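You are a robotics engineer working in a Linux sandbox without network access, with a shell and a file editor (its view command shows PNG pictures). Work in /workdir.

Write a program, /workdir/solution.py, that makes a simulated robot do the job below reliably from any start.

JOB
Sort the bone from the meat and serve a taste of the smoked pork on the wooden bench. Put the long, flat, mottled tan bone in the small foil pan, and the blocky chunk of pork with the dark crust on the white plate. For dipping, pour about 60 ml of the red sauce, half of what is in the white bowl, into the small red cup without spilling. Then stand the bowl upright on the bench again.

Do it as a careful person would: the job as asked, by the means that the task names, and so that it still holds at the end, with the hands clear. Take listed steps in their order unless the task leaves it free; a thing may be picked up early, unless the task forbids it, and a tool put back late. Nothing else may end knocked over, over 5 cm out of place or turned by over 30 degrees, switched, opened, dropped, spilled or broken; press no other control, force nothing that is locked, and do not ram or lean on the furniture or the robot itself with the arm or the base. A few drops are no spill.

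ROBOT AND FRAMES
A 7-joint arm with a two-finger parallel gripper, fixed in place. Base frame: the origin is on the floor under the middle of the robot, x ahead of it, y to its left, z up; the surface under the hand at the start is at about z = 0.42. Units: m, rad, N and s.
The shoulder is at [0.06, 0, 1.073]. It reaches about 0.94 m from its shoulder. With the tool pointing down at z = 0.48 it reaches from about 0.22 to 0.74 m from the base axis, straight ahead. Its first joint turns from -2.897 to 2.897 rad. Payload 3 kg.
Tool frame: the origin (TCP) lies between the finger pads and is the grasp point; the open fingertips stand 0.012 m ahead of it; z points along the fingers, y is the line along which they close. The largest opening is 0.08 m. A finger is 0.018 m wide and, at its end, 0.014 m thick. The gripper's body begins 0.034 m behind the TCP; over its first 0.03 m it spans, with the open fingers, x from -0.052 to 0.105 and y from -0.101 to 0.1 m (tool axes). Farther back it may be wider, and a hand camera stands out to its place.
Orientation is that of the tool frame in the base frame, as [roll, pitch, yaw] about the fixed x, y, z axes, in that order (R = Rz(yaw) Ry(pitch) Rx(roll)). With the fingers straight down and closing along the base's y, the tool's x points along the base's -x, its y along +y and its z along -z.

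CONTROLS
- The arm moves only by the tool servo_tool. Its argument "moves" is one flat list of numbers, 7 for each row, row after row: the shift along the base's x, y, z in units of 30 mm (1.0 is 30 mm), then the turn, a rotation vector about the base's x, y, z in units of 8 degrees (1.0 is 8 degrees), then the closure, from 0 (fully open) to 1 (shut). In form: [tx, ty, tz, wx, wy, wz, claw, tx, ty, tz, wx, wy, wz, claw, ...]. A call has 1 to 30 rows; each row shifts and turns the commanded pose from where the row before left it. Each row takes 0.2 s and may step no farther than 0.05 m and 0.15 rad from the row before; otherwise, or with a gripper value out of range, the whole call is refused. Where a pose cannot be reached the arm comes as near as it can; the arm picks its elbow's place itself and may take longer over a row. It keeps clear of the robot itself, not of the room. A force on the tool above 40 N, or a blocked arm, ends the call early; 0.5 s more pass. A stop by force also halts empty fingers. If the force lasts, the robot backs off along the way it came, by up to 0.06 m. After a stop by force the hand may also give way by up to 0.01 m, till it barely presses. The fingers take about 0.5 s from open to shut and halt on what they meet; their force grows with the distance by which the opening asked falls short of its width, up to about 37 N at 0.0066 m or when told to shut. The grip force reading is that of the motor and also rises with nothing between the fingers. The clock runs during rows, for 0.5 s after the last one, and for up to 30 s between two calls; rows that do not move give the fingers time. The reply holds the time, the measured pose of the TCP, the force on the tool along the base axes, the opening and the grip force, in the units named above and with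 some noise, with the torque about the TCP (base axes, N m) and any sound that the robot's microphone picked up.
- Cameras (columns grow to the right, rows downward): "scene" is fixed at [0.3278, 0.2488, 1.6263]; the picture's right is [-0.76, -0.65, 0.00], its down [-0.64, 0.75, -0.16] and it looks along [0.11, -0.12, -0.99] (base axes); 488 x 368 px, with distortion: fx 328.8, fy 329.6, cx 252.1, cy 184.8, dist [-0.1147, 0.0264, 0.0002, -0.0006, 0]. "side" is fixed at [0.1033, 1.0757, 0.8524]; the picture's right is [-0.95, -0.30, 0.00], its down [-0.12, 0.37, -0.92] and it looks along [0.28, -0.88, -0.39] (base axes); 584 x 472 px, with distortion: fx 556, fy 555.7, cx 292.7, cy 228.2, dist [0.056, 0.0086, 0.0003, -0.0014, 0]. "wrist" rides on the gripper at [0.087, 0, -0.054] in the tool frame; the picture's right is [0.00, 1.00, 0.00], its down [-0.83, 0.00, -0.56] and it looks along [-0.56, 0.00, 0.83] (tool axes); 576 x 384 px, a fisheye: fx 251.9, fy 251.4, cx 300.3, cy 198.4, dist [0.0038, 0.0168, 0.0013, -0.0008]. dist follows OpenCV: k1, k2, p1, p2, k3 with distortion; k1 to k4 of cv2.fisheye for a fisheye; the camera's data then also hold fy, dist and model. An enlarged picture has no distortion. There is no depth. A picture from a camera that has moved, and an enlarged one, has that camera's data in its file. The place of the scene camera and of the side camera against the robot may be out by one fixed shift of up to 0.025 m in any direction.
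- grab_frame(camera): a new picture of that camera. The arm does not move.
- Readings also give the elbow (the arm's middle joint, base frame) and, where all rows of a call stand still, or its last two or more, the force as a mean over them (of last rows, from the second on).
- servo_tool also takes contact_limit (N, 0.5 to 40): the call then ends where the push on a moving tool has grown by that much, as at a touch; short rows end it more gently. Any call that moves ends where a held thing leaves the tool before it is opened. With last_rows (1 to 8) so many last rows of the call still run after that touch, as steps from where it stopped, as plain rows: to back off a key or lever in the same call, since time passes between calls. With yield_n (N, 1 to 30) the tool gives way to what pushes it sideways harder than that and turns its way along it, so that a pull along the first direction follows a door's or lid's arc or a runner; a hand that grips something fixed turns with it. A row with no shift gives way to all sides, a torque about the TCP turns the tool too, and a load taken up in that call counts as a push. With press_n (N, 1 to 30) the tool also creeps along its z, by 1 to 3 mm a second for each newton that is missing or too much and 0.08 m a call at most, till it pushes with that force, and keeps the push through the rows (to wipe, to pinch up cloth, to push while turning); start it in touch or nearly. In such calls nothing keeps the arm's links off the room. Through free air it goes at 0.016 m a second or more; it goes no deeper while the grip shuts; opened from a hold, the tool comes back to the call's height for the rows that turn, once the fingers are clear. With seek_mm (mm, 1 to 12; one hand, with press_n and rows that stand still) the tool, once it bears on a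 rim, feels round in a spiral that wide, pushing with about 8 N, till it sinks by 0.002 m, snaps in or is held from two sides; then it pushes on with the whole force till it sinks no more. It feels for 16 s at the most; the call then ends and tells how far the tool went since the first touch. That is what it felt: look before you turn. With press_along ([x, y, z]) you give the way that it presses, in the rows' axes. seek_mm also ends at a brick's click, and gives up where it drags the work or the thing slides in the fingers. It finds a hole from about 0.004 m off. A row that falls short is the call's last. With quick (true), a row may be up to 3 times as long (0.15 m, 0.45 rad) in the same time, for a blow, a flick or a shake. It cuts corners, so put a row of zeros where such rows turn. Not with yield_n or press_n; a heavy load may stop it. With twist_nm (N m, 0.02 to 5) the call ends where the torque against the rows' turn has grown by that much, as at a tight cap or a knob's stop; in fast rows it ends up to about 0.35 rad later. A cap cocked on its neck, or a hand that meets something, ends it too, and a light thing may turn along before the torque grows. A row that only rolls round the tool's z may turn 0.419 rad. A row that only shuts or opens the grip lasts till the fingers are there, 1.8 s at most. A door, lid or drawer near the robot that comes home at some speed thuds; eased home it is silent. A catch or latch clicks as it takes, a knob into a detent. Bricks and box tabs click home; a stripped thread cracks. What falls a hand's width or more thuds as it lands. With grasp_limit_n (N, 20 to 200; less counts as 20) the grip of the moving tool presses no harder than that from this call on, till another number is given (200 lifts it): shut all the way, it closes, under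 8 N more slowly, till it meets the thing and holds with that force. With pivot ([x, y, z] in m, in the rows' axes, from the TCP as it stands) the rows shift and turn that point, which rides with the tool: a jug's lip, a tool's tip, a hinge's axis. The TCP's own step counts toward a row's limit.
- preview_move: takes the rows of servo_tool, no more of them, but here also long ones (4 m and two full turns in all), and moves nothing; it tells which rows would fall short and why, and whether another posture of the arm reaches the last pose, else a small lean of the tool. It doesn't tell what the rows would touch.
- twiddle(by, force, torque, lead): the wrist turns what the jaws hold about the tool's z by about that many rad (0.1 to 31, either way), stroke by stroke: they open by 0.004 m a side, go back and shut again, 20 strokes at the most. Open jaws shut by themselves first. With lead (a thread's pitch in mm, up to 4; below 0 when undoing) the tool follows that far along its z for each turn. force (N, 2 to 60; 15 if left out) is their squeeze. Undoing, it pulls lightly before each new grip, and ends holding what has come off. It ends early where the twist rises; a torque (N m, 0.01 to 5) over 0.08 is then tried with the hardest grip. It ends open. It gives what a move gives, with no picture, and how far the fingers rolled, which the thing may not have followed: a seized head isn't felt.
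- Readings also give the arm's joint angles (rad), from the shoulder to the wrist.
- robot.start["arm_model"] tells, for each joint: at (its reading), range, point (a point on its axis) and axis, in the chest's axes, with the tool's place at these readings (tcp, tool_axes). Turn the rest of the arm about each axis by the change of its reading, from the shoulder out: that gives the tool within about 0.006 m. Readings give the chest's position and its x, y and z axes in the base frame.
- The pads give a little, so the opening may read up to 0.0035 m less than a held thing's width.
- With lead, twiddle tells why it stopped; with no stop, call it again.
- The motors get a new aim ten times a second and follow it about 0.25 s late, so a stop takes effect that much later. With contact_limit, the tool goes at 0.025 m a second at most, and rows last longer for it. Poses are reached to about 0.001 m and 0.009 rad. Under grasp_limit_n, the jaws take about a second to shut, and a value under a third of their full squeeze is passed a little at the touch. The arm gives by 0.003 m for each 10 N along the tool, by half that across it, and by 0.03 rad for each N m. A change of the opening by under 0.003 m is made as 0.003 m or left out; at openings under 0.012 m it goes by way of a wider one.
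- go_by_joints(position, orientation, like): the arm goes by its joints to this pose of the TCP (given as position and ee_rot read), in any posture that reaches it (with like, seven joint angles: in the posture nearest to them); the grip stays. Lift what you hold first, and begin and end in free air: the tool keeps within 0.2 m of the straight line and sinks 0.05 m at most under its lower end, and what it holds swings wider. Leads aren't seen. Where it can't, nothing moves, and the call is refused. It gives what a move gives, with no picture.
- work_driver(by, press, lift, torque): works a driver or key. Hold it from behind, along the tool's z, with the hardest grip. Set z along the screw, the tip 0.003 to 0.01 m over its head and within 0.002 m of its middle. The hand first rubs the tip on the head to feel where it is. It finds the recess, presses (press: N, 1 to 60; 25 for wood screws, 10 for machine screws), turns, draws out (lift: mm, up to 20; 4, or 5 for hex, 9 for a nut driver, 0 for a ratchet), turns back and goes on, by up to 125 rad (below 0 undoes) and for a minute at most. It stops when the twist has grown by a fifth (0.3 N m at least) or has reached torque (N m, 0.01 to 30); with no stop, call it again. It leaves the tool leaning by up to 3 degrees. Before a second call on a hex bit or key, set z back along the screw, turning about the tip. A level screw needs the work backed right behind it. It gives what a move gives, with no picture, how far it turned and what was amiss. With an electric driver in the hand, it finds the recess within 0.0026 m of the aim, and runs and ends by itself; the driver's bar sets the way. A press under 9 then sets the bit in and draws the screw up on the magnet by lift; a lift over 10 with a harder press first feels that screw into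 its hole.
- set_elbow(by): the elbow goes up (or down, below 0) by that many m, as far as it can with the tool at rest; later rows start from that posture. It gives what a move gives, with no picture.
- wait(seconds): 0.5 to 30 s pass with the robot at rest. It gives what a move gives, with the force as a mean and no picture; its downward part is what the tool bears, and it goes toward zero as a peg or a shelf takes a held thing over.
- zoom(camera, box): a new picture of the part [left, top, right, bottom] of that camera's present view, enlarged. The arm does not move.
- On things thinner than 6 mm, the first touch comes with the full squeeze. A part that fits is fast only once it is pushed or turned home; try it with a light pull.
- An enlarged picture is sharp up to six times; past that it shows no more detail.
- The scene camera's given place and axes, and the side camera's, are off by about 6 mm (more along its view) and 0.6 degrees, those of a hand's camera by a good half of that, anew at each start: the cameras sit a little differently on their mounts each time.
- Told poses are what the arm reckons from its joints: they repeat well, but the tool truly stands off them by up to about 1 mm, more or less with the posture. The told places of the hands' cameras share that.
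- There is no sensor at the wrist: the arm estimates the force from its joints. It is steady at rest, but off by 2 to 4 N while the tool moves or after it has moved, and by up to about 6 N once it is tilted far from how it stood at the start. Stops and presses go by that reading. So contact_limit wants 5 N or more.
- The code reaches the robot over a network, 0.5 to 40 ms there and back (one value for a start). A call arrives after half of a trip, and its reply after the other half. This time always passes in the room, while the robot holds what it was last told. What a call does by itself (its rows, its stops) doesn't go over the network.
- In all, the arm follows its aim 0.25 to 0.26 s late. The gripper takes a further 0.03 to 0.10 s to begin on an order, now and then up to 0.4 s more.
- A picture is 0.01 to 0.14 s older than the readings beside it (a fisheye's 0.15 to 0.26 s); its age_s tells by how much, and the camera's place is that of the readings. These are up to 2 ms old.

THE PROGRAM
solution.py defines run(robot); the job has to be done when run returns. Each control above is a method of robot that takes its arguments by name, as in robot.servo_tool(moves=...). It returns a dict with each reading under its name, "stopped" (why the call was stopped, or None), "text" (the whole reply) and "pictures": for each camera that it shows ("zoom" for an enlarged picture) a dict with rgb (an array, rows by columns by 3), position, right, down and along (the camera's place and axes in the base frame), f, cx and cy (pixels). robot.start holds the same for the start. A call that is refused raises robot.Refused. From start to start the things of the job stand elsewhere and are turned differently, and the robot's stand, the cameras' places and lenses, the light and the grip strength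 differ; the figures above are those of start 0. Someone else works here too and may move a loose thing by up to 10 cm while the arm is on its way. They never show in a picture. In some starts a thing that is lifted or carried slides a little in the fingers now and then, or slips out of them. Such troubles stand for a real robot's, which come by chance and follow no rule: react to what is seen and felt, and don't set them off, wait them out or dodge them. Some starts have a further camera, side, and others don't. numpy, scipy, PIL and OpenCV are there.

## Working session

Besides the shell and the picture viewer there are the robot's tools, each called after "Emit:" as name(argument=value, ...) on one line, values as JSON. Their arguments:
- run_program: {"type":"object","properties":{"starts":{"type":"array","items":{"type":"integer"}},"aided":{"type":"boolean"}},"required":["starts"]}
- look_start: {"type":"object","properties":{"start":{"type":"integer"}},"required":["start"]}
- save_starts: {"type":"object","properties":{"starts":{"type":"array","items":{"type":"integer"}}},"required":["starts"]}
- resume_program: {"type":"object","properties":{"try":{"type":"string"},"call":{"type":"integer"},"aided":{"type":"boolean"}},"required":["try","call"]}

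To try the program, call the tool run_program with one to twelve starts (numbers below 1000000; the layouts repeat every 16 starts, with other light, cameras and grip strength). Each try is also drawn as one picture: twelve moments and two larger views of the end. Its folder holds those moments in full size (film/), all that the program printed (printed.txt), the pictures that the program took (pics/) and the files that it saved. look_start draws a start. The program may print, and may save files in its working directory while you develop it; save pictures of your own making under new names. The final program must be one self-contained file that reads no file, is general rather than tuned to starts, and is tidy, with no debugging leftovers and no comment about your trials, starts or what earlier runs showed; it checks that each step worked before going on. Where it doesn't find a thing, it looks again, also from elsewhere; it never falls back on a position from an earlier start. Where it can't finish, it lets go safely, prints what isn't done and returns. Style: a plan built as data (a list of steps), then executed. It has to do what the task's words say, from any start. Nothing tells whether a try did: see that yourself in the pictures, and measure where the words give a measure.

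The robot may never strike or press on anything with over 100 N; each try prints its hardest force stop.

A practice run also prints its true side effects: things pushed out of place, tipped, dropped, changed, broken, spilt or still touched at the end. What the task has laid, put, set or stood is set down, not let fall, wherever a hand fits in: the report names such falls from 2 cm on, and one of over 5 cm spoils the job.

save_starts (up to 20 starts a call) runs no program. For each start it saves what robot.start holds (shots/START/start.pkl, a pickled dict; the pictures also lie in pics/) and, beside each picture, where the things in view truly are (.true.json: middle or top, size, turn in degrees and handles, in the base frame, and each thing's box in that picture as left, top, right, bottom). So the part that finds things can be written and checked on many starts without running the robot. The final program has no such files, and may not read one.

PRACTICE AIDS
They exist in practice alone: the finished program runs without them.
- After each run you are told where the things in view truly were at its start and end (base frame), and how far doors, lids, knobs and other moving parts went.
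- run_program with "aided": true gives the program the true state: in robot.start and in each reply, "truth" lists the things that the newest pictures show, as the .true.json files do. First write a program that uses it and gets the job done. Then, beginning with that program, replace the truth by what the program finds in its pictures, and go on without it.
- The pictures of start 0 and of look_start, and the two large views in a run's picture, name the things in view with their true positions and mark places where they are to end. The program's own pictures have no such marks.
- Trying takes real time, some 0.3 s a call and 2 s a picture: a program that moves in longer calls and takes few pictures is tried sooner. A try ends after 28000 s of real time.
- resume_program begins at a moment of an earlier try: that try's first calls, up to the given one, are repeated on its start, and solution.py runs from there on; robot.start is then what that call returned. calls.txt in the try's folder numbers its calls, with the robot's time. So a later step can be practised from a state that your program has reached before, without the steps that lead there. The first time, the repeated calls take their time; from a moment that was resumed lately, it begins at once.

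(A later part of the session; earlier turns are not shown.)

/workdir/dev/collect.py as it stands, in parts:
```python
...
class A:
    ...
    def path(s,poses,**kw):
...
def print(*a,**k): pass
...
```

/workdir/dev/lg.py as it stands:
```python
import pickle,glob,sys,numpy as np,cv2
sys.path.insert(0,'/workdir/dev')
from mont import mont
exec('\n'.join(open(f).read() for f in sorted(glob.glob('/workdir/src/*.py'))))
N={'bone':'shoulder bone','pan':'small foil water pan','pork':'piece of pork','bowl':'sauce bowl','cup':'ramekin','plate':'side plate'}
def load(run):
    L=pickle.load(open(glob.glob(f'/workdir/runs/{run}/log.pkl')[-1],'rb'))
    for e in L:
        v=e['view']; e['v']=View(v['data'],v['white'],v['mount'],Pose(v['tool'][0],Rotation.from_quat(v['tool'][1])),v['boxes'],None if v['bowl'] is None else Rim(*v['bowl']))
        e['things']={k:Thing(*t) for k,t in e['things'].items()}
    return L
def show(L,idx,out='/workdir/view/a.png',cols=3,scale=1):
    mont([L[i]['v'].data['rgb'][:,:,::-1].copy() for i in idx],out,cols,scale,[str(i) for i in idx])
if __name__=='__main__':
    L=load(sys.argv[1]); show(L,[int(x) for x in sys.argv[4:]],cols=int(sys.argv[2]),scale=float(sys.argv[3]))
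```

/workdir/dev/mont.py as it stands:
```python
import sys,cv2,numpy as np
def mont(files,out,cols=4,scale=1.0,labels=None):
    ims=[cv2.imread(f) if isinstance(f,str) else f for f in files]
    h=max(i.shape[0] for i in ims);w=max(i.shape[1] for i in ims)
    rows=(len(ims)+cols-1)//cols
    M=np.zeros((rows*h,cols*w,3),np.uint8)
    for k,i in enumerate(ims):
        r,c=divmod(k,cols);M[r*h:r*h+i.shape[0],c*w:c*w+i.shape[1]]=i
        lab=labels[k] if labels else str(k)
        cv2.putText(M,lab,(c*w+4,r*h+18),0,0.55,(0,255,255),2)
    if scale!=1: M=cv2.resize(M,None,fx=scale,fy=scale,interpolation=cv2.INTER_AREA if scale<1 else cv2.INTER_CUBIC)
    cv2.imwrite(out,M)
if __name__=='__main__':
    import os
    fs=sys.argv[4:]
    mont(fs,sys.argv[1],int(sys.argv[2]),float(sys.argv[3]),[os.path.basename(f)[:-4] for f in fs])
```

```bash
cd /workdir && for s in 33 36; do echo "#### $s"; awk '/== pick_up \(.bone/{p=1} /== pick_up \(.pork/{p=0} p' runs/009_start$s/log.txt | cut -c1-230 | head -62; done
```

```text
#### 33
  35.2 == pick_up ('bone',)
   #19 t40.1 n20 p[0.3497, 0.1687, 0.6102] e[-3.138, -0.003, -2.615] F[-0.4, 0.0, 1.2] gap0.0799 0.0  []
  40.1 see[10] bone r0.12 [0.346 0.168] 298 s0.84 z0.610 err 4/-1
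   #22 t45.3 n19 p[0.3557, 0.1499, 0.5139] e[3.135, 0.003, -1.086] F[-1.2, 1.1, 1.0] gap0.0799 0.1  []
  45.3 see[11] bone r0.12 [0.35  0.166] 300 s0.79 z0.514 err 2/+1
   #25 t47.1 n2 p[0.36, 0.1486, 0.514] e[-3.14, 0.004, -1.047] F[-0.1, 1.8, 0.9] gap0.0799 0.1  []
  47.1 see[12] bone r0.12 [0.35  0.166] 300 s0.79 z0.514 err 2/+1
  47.1 see[13] bone r0.03 [0.35  0.166] 300 s0.78 z0.514 err 2/+1
   #28 t49.9 n2 p[0.3599, 0.1485, 0.514] e[-3.14, 0.004, -1.047] F[-0.2, 1.7, 0.8] gap0.0659 0.0  []
   #29 t54.6 n21 p[0.3597, 0.1486, 0.436] e[-3.14, -0.006, -1.047] F[-1.2, 1.3, 1.9] gap0.0659 0.0  []
  54.6 see[14] bone r0.05 [0.352 0.162] 300 s0.51 z0.436 err 6/+1
   #31 t67.1 n6 p[0.3616, 0.1497, 0.4454] e[3.126, -0.003, -1.041] F[-0.5, 1.8, 26.1] gap0.0241 44.1  []
   #32 t68.5 n4 p[0.3599, 0.1482, 0.5183] e[3.141, -0.002, -1.039] F[-0.2, 1.4, 1.1] gap0.0 33.3  []
  68.5 TROUBLE the bone slipped out of the fingers
  69.5 == pick_up ('bone',)
   #34 t74.2 n21 p[0.352, 0.1623, 0.6094] e[3.139, 0.0, -2.637] F[-0.1, 1.9, 0.7] gap0.0 34.2  []
  74.2 see[15] bone r0.12 [0.369 0.177] 300 s0.83 z0.609 err 4/+0
   #37 t79.4 n19 p[0.3791, 0.1597, 0.514] e[-3.136, 0.0, -1.049] F[-0.4, 1.1, 0.7] gap0.0 34.0  []
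  79.4 see[16] bone r0.12 [0.374 0.175] 300 s0.82 z0.514 err 3/+0
   #40 t81.2 n2 p[0.3839, 0.1573, 0.5141] e[3.138, 0.0, -1.049] F[0.4, 1.7, -0.2] gap0.0 34.0  []
  81.2 see[17] bone r0.12 [0.373 0.176] 300 s0.82 z0.514 err 2/+0
  81.2 see[18] bone r0.03 [0.374 0.175] 300 s0.82 z0.514 err 3/+0
   #43 t84.0 n2 p[0.3839, 0.1574, 0.5141] e[3.138, 0.0, -1.049] F[0.4, 1.8, -0.2] gap0.0659 0.1  []
   #44 t88.8 n21 p[0.384, 0.158, 0.4365] e[-3.138, -0.002, -1.049] F[0.0, 2.7, 0.7] gap0.0659 0.2  []
  88.8 see[19] bone r0.05 [0.411 0.174] 252 s0.44 z0.436 err 38/-48
   #46 t90.9 n4 p[0.3838, 0.1567, 0.5139] e[3.138, 0.0, -1.047] F[0.1, 1.6, 0.2] gap0.0659 0.1  []
  90.9 TROUBLE the bone has moved
  91.9 == pick_up ('bone',)
   #48 t96.8 n22 p[0.4111, 0.1745, 0.6107] e[3.14, -0.004, -2.68] F[-0.7, 1.1, 0.9] gap0.0659 0.0  []
  96.8 see[20] bone r0.12 [0.37  0.177] 300 s0.84 z0.611 err 3/+0
   #50 t99.0 n4 p[0.3699, 0.1765, 0.6097] e[3.14, 0.003, -2.623] F[0.2, 0.8, 0.9] gap0.0659 0.0  []
  99.0 see[21] bone r0.12 [0.369 0.177] 300 s0.84 z0.610 err 4/+0
   #53 t104.1 n19 p[0.379, 0.1595, 0.5137] e[3.141, -0.002, -1.047] F[-0.1, 1.3, 1.5] gap0.0659 0.1  []
 104.1 see[22] bone r0.12 [0.374 0.175] 300 s0.80 z0.514 err 3/+0
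   #56 t105.9 n2 p[0.3843, 0.1577, 0.5143] e[-3.136, 0.003, -1.047] F[0.3, 1.3, 1.0] gap0.0659 0.1  []
 105.9 see[23] bone r0.12 [0.374 0.175] 300 s0.78 z0.514 err 3/+0
 105.9 see[24] bone r0.03 [0.374 0.175] 300 s0.79 z0.514 err 3/+0
   #59 t108.3 n2 p[0.3843, 0.1579, 0.5143] e[-3.136, 0.003, -1.047] F[0.4, 1.2, 1.2] gap0.0659 0.1  []
   #60 t113.1 n21 p[0.384, 0.1578, 0.4345] e[3.138, 0.004, -1.047] F[-0.1, 1.1, 1.3] gap0.0659 0.0  []
 113.1 see[25] bone r0.05 [0.412 0.173] 250 s0.43 z0.434 err 39/-50
   #62 t115.2 n4 p[0.3845, 0.158, 0.5141] e[-3.136, 0.003, -1.047] F[-0.3, 1.5, 0.5] gap0.0659 0.1  []
 115.2 TROUBLE the bone has moved
 116.2 == pick_up ('bone',)
   #64 t121.1 n22 p[0.4117, 0.1729, 0.6104] e[-3.138, -0.004, -2.684] F[-0.1, 0.8, 0.3] gap0.0659 0.1  []
 121.1 see[26] bone r0.12 [0.369 0.177] 300 s0.84 z0.610 err 4/+0
   #66 t123.3 n4 p[0.3688, 0.1768, 0.6101] e[-3.14, 0.003, -2.623] F[0.3, 2.2, 0.4] gap0.0659 0.1  []
 123.3 see[27] bone r0.12 [0.369 0.177] 300 s0.83 z0.610 err 4/+0
   #69 t128.5 n19 p[0.3788, 0.1599, 0.5132] e[3.138, -0.003, -1.049] F[0.5, 1.3, 0.6] gap0.0659 0.0  []
 128.5 see[28] bone r0.12 [0.373 0.176] 300 s0.80 z0.513 err 2/+0
   #72 t130.3 n2 p[0.3839, 0.1584, 0.5145] e[-3.138, 0.003, -1.044] F[0.3, 2.1, 1.5] gap0.0659 0.1  []
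 130.3 see[29] bone r0.12 [0.374 0.175] 300 s0.79 z0.514 err 3/+0
 130.3 see[30] bone r0.03 [0.374 0.175] 300 s0.79 z0.514 err 3/+0
   #75 t132.7 n2 p[0.3838, 0.1584, 0.5145] e[-3.138, 0.001, -1.044] F[0.2, 2.1, 1.4] gap0.0659 0.0  []
   #76 t137.5 n21 p[0.3833, 0.1587, 0.4347] e[3.137, 0.002, -1.05] F[1.1, 2.1, 1.4] gap0.0659 0.1  []
 137.5 see[31] bone r0.05 [0.412 0.174] 252 s0.44 z0.435 err 39/-48
   #78 t139.6 n4 p[0.3834, 0.1581, 0.5143] e[-3.136, 0.003, -1.046] F[0.6, 0.9, 0.6] gap0.0659 0.1  []
 139.6 TROUBLE the bone has moved
 140.6 == pick_up ('bone',)
   #80 t145.5 n22 p[0.4124, 0.1743, 0.61] e[3.137, -0.005, -2.674] F[0.3, 0.3, 0.9] gap0.0659 0.1  []
 145.5 see[32] bone r0.12 [0.37  0.177] 300 s0.83 z0.610 err 3/+0
   #82 t147.6 n4 p[0.3699, 0.1766, 0.6109] e[-3.14, 0.002, -2.625] F[0.1, 0.9, 0.5] gap0.0659 0.0  []
 147.6 see[33] bone r0.12 [0.369 0.177] 300 s0.84 z0.611 err 4/+0
#### 36
  37.4 == pick_up ('bone',)
   #19 t41.4 n16 p[0.5993, -0.0443, 0.6096] e[3.141, -0.004, 3.063] F[-1.8, -2.5, -0.3] gap0.0801 0.1  []
  41.4 see[10] bone r0.12 [ 0.605 -0.04 ] 42 s0.82 z0.610 err 4/+1
   #21 t44.4 n8 p[0.7143, -0.1759, 0.6102] e[-3.141, 0.004, 2.887] F[-0.3, -2.1, -2.1] gap0.0801 0.1  []
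  44.4 see[11] pan r0.12 [ 0.719 -0.171] 44 s0.59 z0.610 err 2/-1
   #24 t48.4 n13 p[0.5902, -0.0529, 0.514] e[-3.073, -0.002, -2.412] F[-1.5, -2.3, -2.4] gap0.0801 0.1  []
  48.4 see[12] bone r0.12 [ 0.604 -0.043] 40 s0.81 z0.514 err 7/-1
  48.4 see[13] bone r0.03 [ 0.604 -0.043] 40 s0.80 z0.514 err 7/-1
   #27 t51.2 n2 p[0.5903, -0.053, 0.5141] e[-3.073, -0.002, -2.412] F[-1.6, -2.2, -2.4] gap0.066 0.1  []
   #28 t55.7 n20 p[0.5901, -0.053, 0.4386] e[-3.07, 0.003, -2.412] F[-1.1, 0.4, 0.4] gap0.066 0.2  []
  55.7 see[14] bone r0.05 [ 0.6   -0.045] 40 s0.56 z0.439 err 11/-1
   #30 t58.5 n6 p[0.5922, -0.0539, 0.4461] e[-3.06, 0.007, -2.417] F[-0.8, -2.1, 5.1] gap0.018 21.6 stopped in row 4: the force on the tool passed its limit at 40 N (the readings are from after the stop); the c []
   #31 t59.5 n4 p[0.5897, -0.0535, 0.5157] e[-3.066, 0.005, -2.414] F[-2.1, -2.6, -1.2] gap0.0002 0.1 stopped in row 3: the held thing left the tool; the commanded pose is now the measured one []
  59.5 TROUBLE a move was stopped
  60.5 == pick_up ('bone',)
   #33 t63.6 n13 p[0.5995, -0.0458, 0.6098] e[-3.14, 0.004, 3.06] F[-0.5, -3.3, -1.3] gap0.0002 0.1  []
  63.6 see[15] bone r0.12 [ 0.606 -0.033] 38 s0.82 z0.610 err 6/+1
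   #35 t66.5 n8 p[0.7183, -0.1709, 0.6099] e[3.14, -0.007, 2.887] F[-2.1, -0.3, -1.8] gap0.0002 0.1  []
  66.5 see[16] pan r0.12 [ 0.72  -0.171] 44 s0.62 z0.610 err 1/-1
   #38 t70.3 n12 p[0.5907, -0.0449, 0.5144] e[-3.072, 0.005, -2.475] F[0.1, -1.3, -2.1] gap0.0002 0.1  []
  70.3 see[17] bone r0.12 [ 0.608 -0.033] 36 s0.87 z0.514 err 4/-1
  70.3 see[18] bone r0.03 [ 0.608 -0.033] 36 s0.86 z0.514 err 4/-1
   #41 t73.2 n2 p[0.5908, -0.0449, 0.5146] e[-3.072, 0.005, -2.475] F[0.0, -1.4, -2.1] gap0.0662 0.2  []
   #42 t77.9 n21 p[0.5908, -0.0452, 0.4389] e[-3.072, 0.003, -2.484] F[-1.3, -2.8, -1.0] gap0.0662 0.0  []
  77.9 see[19] bone r0.05 [ 0.606 -0.033] 38 s0.55 z0.439 err 6/+1
   #44 t81.1 n6 p[0.5931, -0.0454, 0.444] e[-3.058, 0.002, -2.487] F[-3.9, -3.8, 11.8] gap0.0191 32.7  []
   #45 t82.1 n4 p[0.5898, -0.0454, 0.5087] e[-3.068, 0.0, -2.482] F[-2.2, -2.5, -3.2] gap0.0 23.9 stopped in row 3: the held thing left the tool; the commanded pose is now the measured one []
  82.1 TROUBLE a move was stopped
  83.2 == pick_up ('bone',)
   #47 t86.1 n12 p[0.6058, -0.033, 0.6106] e[3.138, 0.002, 3.082] F[-2.1, -0.4, -2.4] gap0.0 23.6  []
  86.1 see[20] bone r0.12 [ 0.604 -0.024] 38 s0.83 z0.611 err 6/+1
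   #49 t89.0 n8 p[0.7178, -0.1713, 0.6098] e[-3.138, 0.004, 2.89] F[-1.7, -1.7, -1.7] gap0.0 23.1  []
  89.0 see[21] pan r0.12 [ 0.719 -0.171] 44 s0.60 z0.610 err 2/-1
   #52 t92.8 n12 p[0.5879, -0.036, 0.5144] e[-3.072, -0.002, -2.48] F[0.1, -1.9, -0.5] gap0.0 23.3  []
  92.8 see[22] bone r0.12 [ 0.607 -0.024] 36 s0.86 z0.514 err 4/-1
  92.8 see[23] bone r0.03 [ 0.607 -0.024] 36 s0.86 z0.514 err 4/-1
   #55 t95.6 n2 p[0.588, -0.0361, 0.5145] e[-3.072, -0.001, -2.482] F[0.0, -1.9, -0.6] gap0.066 0.0  []
   #56 t100.3 n21 p[0.5886, -0.0362, 0.4383] e[-3.072, -0.001, -2.482] F[-0.8, -2.5, -0.7] gap0.066 0.0  []
 100.3 see[24] bone r0.05 [ 0.605 -0.024] 38 s0.56 z0.438 err 5/+1
   #58 t103.8 n6 p[0.5933, -0.0354, 0.4512] e[-3.059, 0.01, -2.478] F[-1.7, -3.9, 4.4] gap0.011 33.0 stopped in row 6: the force on the tool passed its limit at 40 N (the readings are from after the stop); the c []
   #59 t106.0 n4 p[0.5931, -0.0355, 0.451] e[-3.058, 0.005, -2.48] F[-2.9, -0.8, -1.4] gap0.066 0.1  []
   #60 t107.3 n4 p[0.5868, -0.0359, 0.5138] e[-3.081, -0.003, -2.478] F[-2.1, -1.2, -0.6] gap0.066 0.1  []
 107.3 TROUBLE the fingers did not close on the bone
 108.3 == pick_up ('bone',)
   #62 t111.0 n11 p[0.605, -0.024, 0.6097] e[3.141, 0.003, 3.103] F[0.0, -1.8, -1.8] gap0.066 0.1  []
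 111.0 see[25] bone r0.12 [ 0.615 -0.02 ] 32 s0.82 z0.610 err 4/+1
   #64 t114.1 n9 p[0.7183, -0.1712, 0.6111] e[-3.14, -0.005, 2.885] F[-1.8, -1.6, -0.6] gap0.066 0.0  []
 114.1 see[26] pan r0.12 [ 0.72  -0.171] 44 s0.61 z0.611 err 1/-1
   #67 t117.7 n11 p[0.5976, -0.0302, 0.5135] e[-3.073, -0.002, -2.582] F[-0.6, -1.9, -1.4] gap0.066 0.0  []
 117.7 see[27] bone r0.12 [ 0.611 -0.023] 30 s0.80 z0.513 err 9/-1
   #70 t119.5 n2 p[0.5938, -0.0331, 0.5135] e[-3.072, 0.005, -2.616] F[-0.5, -2.5, -0.7] gap0.066 0.1  []
 119.5 see[28] bone r0.12 [ 0.612 -0.022] 30 s0.79 z0.513 err 8/-1
 119.5 see[29] bone r0.03 [ 0.612 -0.022] 30 s0.79 z0.513 err 8/-1
   #73 t122.0 n2 p[0.5937, -0.033, 0.5134] e[-3.072, 0.005, -2.616] F[-0.5, -2.4, -0.6] gap0.066 0.1  []
   #74 t126.5 n20 p[0.5938, -0.0326, 0.4401] e[-3.072, 0.004, -2.625] F[-1.4, -1.1, -2.5] gap0.066 0.1  []
 126.5 see[30] bone r0.05 [ 0.614 -0.02 ] 32 s0.56 z0.440 err 5/+1
   #76 t129.5 n6 p[0.5956, -0.0334, 0.4427] e[-3.065, 0.003, -2.621] F[-0.8, -0.2, 3.2] gap0.0189 26.4  []
   #77 t130.4 n4 p[0.5934, -0.0335, 0.4984] e[-3.065, 0.002, -2.623] F[-1.0, -2.0, -2.3] gap0.0 25.2 stopped in row 3: the held thing left the tool; the commanded pose is now the measured one []
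 130.4 TROUBLE a move was stopped
 131.4 == pick_up ('bone',)
   #79 t134.1 n11 p[0.6138, -0.02, 0.6103] e[3.14, -0.002, 3.103] F[-1.3, -1.3, -2.4] gap0.0 24.8  []
 134.1 see[31] bone r0.12 [ 0.62  -0.031] 30 s0.81 z0.610 err 6/+0
```

```bash
cd /workdir && for s in 32 35 37; do echo "#### $s"; awk '/== pick_up \(.bone/{p=1} /== lies_in_dish \(.bone|== pick_up \(.pork/{p=0} p' runs/009_start$s/log.txt | grep -v "see\[.*\(pan\|bowl\|pork\)" | cut -c1-200 | head -48; done
```

```text
#### 32
  37.0 == pick_up ('bone',)
   #19 t41.3 n18 p[0.3443, 0.2044, 0.61] e[-3.14, 0.004, -2.522] F[0.7, -3.9, 1.5] gap0.0799 0.1  []
  41.3 see[10] bone r0.12 [0.342 0.206] 2 s0.76 z0.610 err 6/+0
   #22 t44.3 n8 p[0.3222, 0.2049, 0.5141] e[-3.14, -0.002, -3.107] F[-0.6, -1.5, 0.5] gap0.0799 0.0  []
  44.3 see[11] bone r0.12 [0.34  0.208] 2 s0.76 z0.514 err 7/+0
  44.3 see[12] bone r0.03 [0.339 0.208] 2 s0.75 z0.514 err 8/+0
   #25 t47.0 n2 p[0.3222, 0.2048, 0.5141] e[-3.14, -0.002, -3.105] F[-0.7, -1.5, 0.7] gap0.0659 0.1  []
   #26 t51.7 n21 p[0.3225, 0.2049, 0.4359] e[-3.14, -0.004, -3.105] F[0.0, -2.7, 1.8] gap0.0659 0.0  []
  51.7 see[13] bone r0.05 [0.342 0.209] 2 s0.54 z0.436 err 5/+0
   #28 t54.7 n6 p[0.3226, 0.2049, 0.4359] e[-3.14, -0.002, -3.105] F[0.0, -2.7, 2.0] gap0.0331 34.1  []
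   #29 t56.0 n4 p[0.3224, 0.2051, 0.5179] e[-3.14, -0.004, -3.105] F[0.3, -2.2, -0.3] gap0.0331 34.9  []
  56.0 == put_down ('bone',)
   #31 t58.8 n11 p[0.5896, 0.3347, 0.5179] e[-3.138, 0.004, -2.225] F[-0.7, -3.2, -1.0] gap0.0331 34.7  []
   #34 t60.7 n2 p[0.5908, 0.3406, 0.5174] e[-3.14, -0.006, -2.21] F[-0.2, -3.3, -0.7] gap0.0331 34.5  []
   #38 t67.4 n22 p[0.5908, 0.3404, 0.4397] e[-3.138, 0.002, -2.21] F[0.2, -2.0, 1.9] gap0.0331 34.7 stopped in row 22: the force on the tool changed by as much as was asked; the commanded pose now lie
   #39 t70.6 n7 p[0.5915, 0.3412, 0.4397] e[-3.138, 0.002, -2.21] F[-1.2, -2.7, 0.9] gap0.0479 0.1  []
   #40 t72.1 n5 p[0.5909, 0.3404, 0.522] e[-3.138, 0.002, -2.21] F[-0.5, -2.3, 0.4] gap0.0479 0.0  []
#### 35
  34.5 == pick_up ('bone',)
   #19 t38.4 n16 p[0.4644, 0.314, 0.6099] e[3.14, 0.0, -2.477] F[0.3, 0.4, 0.5] gap0.08 0.0  []
  38.4 see[10] bone r0.12 [0.463 0.314] 196 s0.81 z0.610 err 1/+1
   #21 t41.6 n9 p[0.6618, 0.3033, 0.6103] e[3.14, 0.004, -2.679] F[0.2, 0.4, -0.2] gap0.08 0.0  []
   #23 t45.2 n11 p[0.4436, 0.144, 0.6103] e[3.14, -0.004, -2.776] F[0.8, 0.9, 0.3] gap0.08 0.2  []
   #26 t47.4 n8 p[0.4624, 0.3139, 0.5139] e[-3.068, -0.145, -2.869] F[0.3, -0.3, -0.1] gap0.08 0.0  []
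  47.4 see[13] bone r0.12 [0.463 0.315] 194 s0.84 z0.514 err 1/-1
  47.4 see[14] bone r0.03 [0.463 0.315] 194 s0.82 z0.514 err 1/-1
   #29 t50.0 n2 p[0.4623, 0.3138, 0.5138] e[-3.068, -0.145, -2.869] F[0.3, -0.3, -0.3] gap0.066 0.2  []
   #30 t54.6 n20 p[0.4633, 0.3141, 0.4395] e[-3.066, -0.154, -2.869] F[0.3, 1.6, 0.4] gap0.066 0.0  []
  54.6 see[15] bone r0.05 [0.46  0.314] 194 s0.76 z0.440 err 2/-1
   #32 t57.9 n6 p[0.4657, 0.3175, 0.4461] e[-3.072, -0.139, -2.868] F[0.3, 2.8, 13.1] gap0.0 32.6  []
   #33 t60.8 n4 p[0.4652, 0.317, 0.4464] e[-3.072, -0.139, -2.868] F[0.1, -0.6, -1.4] gap0.066 0.0  []
   #34 t62.1 n4 p[0.4599, 0.3112, 0.5074] e[-3.068, -0.157, -2.869] F[0.6, 0.2, -0.3] gap0.066 0.0  []
  62.1 TROUBLE the fingers did not close on the bone
  63.1 == pick_up ('bone',)
   #36 t65.2 n8 p[0.4598, 0.314, 0.61] e[-3.137, -0.005, -2.482] F[0.2, 1.4, 0.4] gap0.066 0.0  []
  65.2 see[16] bone r0.12 [0.464 0.316] 192 s0.81 z0.610 err 1/+0
   #38 t68.4 n9 p[0.6605, 0.3043, 0.6104] e[3.136, 0.0, -2.67] F[2.1, 0.1, 0.3] gap0.066 0.1  []
   #40 t72.2 n12 p[0.4406, 0.1428, 0.6099] e[-3.138, 0.0, -2.782] F[0.3, -0.8, 0.1] gap0.066 0.1  []
   #43 t74.4 n8 p[0.464, 0.3158, 0.5135] e[-3.073, -0.145, -2.937] F[0.5, 0.6, -0.2] gap0.066 0.1  []
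  74.4 see[19] bone r0.12 [0.463 0.317] 192 s0.84 z0.513 err 0/+0
  74.4 see[20] bone r0.03 [0.463 0.317] 192 s0.83 z0.513 err 0/+0
   #46 t76.8 n2 p[0.4641, 0.3157, 0.5135] e[-3.073, -0.145, -2.937] F[0.5, 0.4, -0.1] gap0.066 0.1  []
   #47 t81.3 n20 p[0.4637, 0.3156, 0.4401] e[-3.072, -0.15, -2.937] F[0.4, 0.8, 0.4] gap0.066 0.0  []
  81.3 see[21] bone r0.05 [0.462 0.317] 192 s0.77 z0.440 err 1/+0
   #49 t83.8 n6 p[0.4668, 0.318, 0.4442] e[-3.074, -0.142, -2.937] F[0.7, 1.0, 3.5] gap0.0211 0.2 stopped in row 4: the force on the tool passed its limit at 40 N (the readings are from after the stop
   #50 t85.2 n4 p[0.4665, 0.3177, 0.5257] e[-3.074, -0.14, -2.937] F[-0.4, 0.4, -0.7] gap0.0 32.3  []
  85.2 TROUBLE the bone slipped out of the fingers
  86.2 == pick_up ('bone',)
   #52 t88.5 n9 p[0.4615, 0.3169, 0.6103] e[-3.138, -0.002, -2.477] F[0.5, 0.3, 0.2] gap0.0 32.1  []
  88.5 see[22] bone r0.12 [0.462 0.314] 198 s0.82 z0.610 err 1/+0
   #54 t91.6 n9 p[0.6617, 0.3049, 0.6097] e[3.14, 0.0, -2.669] F[-0.3, 0.3, -0.4] gap0.0 32.3  []
   #56 t95.4 n12 p[0.4397, 0.1429, 0.6098] e[3.14, 0.003, -2.784] F[1.4, -0.3, 0.2] gap0.0 32.5  []
   #59 t97.6 n8 p[0.4806, 0.3203, 0.5142] e[3.14, -0.153, -2.822] F[0.2, 0.3, 0.0] gap0.0 32.4  []
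  97.6 see[25] bone r0.12 [0.462 0.315] 198 s0.83 z0.514 err 1/+0
  97.6 see[26] bone r0.03 [0.462 0.315] 198 s0.84 z0.514 err 1/+0
   #62 t100.5 n2 p[0.4809, 0.3199, 0.5142] e[3.14, -0.152, -2.824] F[0.6, -0.4, -0.3] gap0.0658 0.0  []
   #63 t105.2 n21 p[0.4815, 0.3203, 0.4358] e[3.14, -0.153, -2.824] F[0.3, 0.7, 1.7] gap0.0658 0.1  []
 105.2 see[27] bone r0.05 [0.461 0.315] 198 s0.80 z0.436 err 0/+0
   #65 t108.2 n6 p[0.4867, 0.3239, 0.4465] e[3.127, -0.148, -2.824] F[3.8, 0.3, 20.0] gap0.0181 34.0  []
   #66 t109.1 n4 p[0.481, 0.3194, 0.5094] e[-3.136, -0.146, -2.831] F[0.5, 0.0, -0.1] gap0.0 33.3 stopped in row 3: the held thing left the tool; the commanded pose is now the measured one []
 109.1 TROUBLE a move was stopped
 110.1 == pick_up ('bone',)
   #68 t112.3 n8 p[0.4609, 0.3143, 0.61] e[3.138, -0.002, -2.477] F[0.3, 0.3, -0.3] gap0.0 33.4  []
 112.3 see[28] bone r0.12 [0.461 0.299] 190 s0.85 z0.610 err 2/+0
   #70 t115.4 n9 p[0.6594, 0.305, 0.6102] e[3.14, 0.005, -2.667] F[0.7, -0.2, 0.4] gap0.0 33.8  []
   #72 t119.2 n12 p[0.4406, 0.143, 0.6099] e[3.141, -0.002, -2.782] F[1.3, -0.7, 0.1] gap0.0 33.3  []
#### 37
  35.1 == pick_up ('bone',)
   #19 t38.6 n13 p[0.4453, 0.2904, 0.6102] e[-3.138, 0.002, -2.498] F[-0.2, 0.8, 0.6] gap0.0799 0.0  []
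  38.6 see[10] bone r0.12 [0.443 0.293] 272 s0.85 z0.610 err 2/-1
   #21 t41.8 n9 p[0.6039, 0.4082, 0.6106] e[3.138, 0.0, -2.503] F[-0.7, 0.3, 0.5] gap0.0799 0.1  []
   #23 t44.8 n8 p[0.5463, 0.261, 0.6099] e[3.138, -0.002, -2.644] F[-0.9, 1.7, 1.8] gap0.0799 0.1  []
   #26 t48.9 n14 p[0.4434, 0.2727, 0.5139] e[-3.065, -0.003, -1.536] F[0.0, 0.9, 1.3] gap0.0799 0.0  []
  48.9 see[13] bone r0.12 [0.444 0.292] 274 s0.82 z0.514 err 1/+1
  48.9 see[14] bone r0.03 [0.444 0.292] 274 s0.82 z0.514 err 1/+1
   #29 t51.6 n2 p[0.4434, 0.2727, 0.514] e[-3.066, -0.004, -1.536] F[0.0, 0.9, 1.4] gap0.0659 0.1  []
   #30 t56.1 n20 p[0.4439, 0.2728, 0.4379] e[-3.075, 0.005, -1.538] F[-0.5, 1.0, 1.6] gap0.0659 0.0  []
  56.1 see[15] bone r0.05 [0.444 0.288] 274 s0.67 z0.438 err 5/+1
   #32 t68.5 n6 p[0.4467, 0.2751, 0.4465] e[-3.056, 0.01, -1.534] F[-2.1, 0.5, 21.0] gap0.0176 31.8  []
   #33 t69.8 n4 p[0.4434, 0.2731, 0.5192] e[-3.072, 0.005, -1.536] F[-0.5, -0.1, 1.5] gap0.0 25.5  []
  69.8 TROUBLE the bone slipped out of the fingers
  70.8 == pick_up ('bone',)
   #35 t74.2 n14 p[0.4441, 0.2877, 0.6103] e[-3.14, 0.0, -2.501] F[-0.3, 1.5, 1.2] gap0.0 24.9  []
  74.2 see[16] bone r0.12 [0.47  0.295] 284 s0.78 z0.610 err 2/-1
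   #37 t77.3 n9 p[0.6011, 0.4111, 0.6107] e[3.136, 0.0, -2.491] F[-0.8, 0.8, 0.5] gap0.0 24.7  []
   #39 t80.3 n8 p[0.5422, 0.2647, 0.6098] e[-3.136, -0.002, -2.637] F[-0.2, 1.6, 1.2] gap0.0 25.0  []
   #42 t84.8 n16 p[0.4693, 0.2948, 0.5139] e[-3.075, 0.005, -1.33] F[-0.7, 0.7, 1.8] gap0.0 25.2  []
  84.8 see[19] bone r0.12 [0.473 0.294] 284 s0.77 z0.514 err 1/-1
  84.8 see[20] bone r0.03 [0.473 0.294] 284 s0.76 z0.514 err 1/-1
   #45 t87.6 n2 p[0.4694, 0.2949, 0.5139] e[-3.075, 0.005, -1.33] F[-0.8, 0.8, 1.8] gap0.0659 0.1  []
   #46 t92.1 n20 p[0.4701, 0.2951, 0.4378] e[-3.07, -0.005, -1.33] F[-0.2, 0.3, 1.7] gap0.0659 0.0  []
  92.1 see[21] bone r0.05 [0.472 0.292] 286 s0.59 z0.438 err 3/+1
   #48 t94.7 n6 p[0.4698, 0.2949, 0.4376] e[-3.07, -0.007, -1.321] F[-0.6, 0.9, 0.8] gap0.0392 31.3  []
   #49 t96.1 n4 p[0.4699, 0.2951, 0.5197] e[-3.07, -0.007, -1.321] F[-0.9, 1.9, 0.8] gap0.0392 31.5  []
  96.1 == put_down ('bone',)
   #51 t100.1 n17 p[0.5996, 0.411, 0.5199] e[-3.098, 0.156, -2.67] F[-0.2, 0.1, 1.9] gap0.0392 31.3  []
   #55 t105.5 n16 p[0.5997, 0.4085, 0.4625] e[-3.101, 0.147, -2.67] F[-0.1, 0.5, 1.9] gap0.0392 31.8  []
   #56 t108.6 n7 p[0.5998, 0.4085, 0.4626] e[-3.101, 0.147, -2.67] F[0.0, 1.0, 2.6] gap0.0533 0.1  []
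   #57 t109.9 n4 p[0.59, 0.4072, 0.5209] e[-3.101, 0.147, -2.67] F[0.2, 0.7, 1.7] gap0.0533 0.0  []
```

```bash
cd /workdir && python3 - <<'E'
import sys;sys.path.insert(0,'/workdir/dev')
from lg import *
ims=[];lab=[]
for run,idx in (('009_start32',(12,13)),('009_start33',(13,14,19)),('009_start35',(15,27)),('009_start36',(14,)),('009_start37',(15,21,20,22))):
  L=load(run)
  for i in idx:
    im=L[i]['v'].data['rgb'][:,:,::-1]; im=(255*(im/255.)**.75).astype(np.uint8)
    ims.append(cv2.resize(im[110:370,150:450],None,fx=1.7,fy=1.7,interpolation=cv2.INTER_CUBIC)); lab.append(f'{run[-2:]}/{i}')
mont(ims,'/workdir/view/a.png',4,1,lab)
E
python3 - <<'E'
import json,glob
f=sorted(glob.glob('/workdir/shots/0/**/*wrist*.true.json',recursive=True)+glob.glob('/workdir/shots/0/**/*scene*.true.json',recursive=True))
for t in json.load(open(f[0])):
    if 'bone' in str(t): print(t)
E
```

```text
(no output)
```

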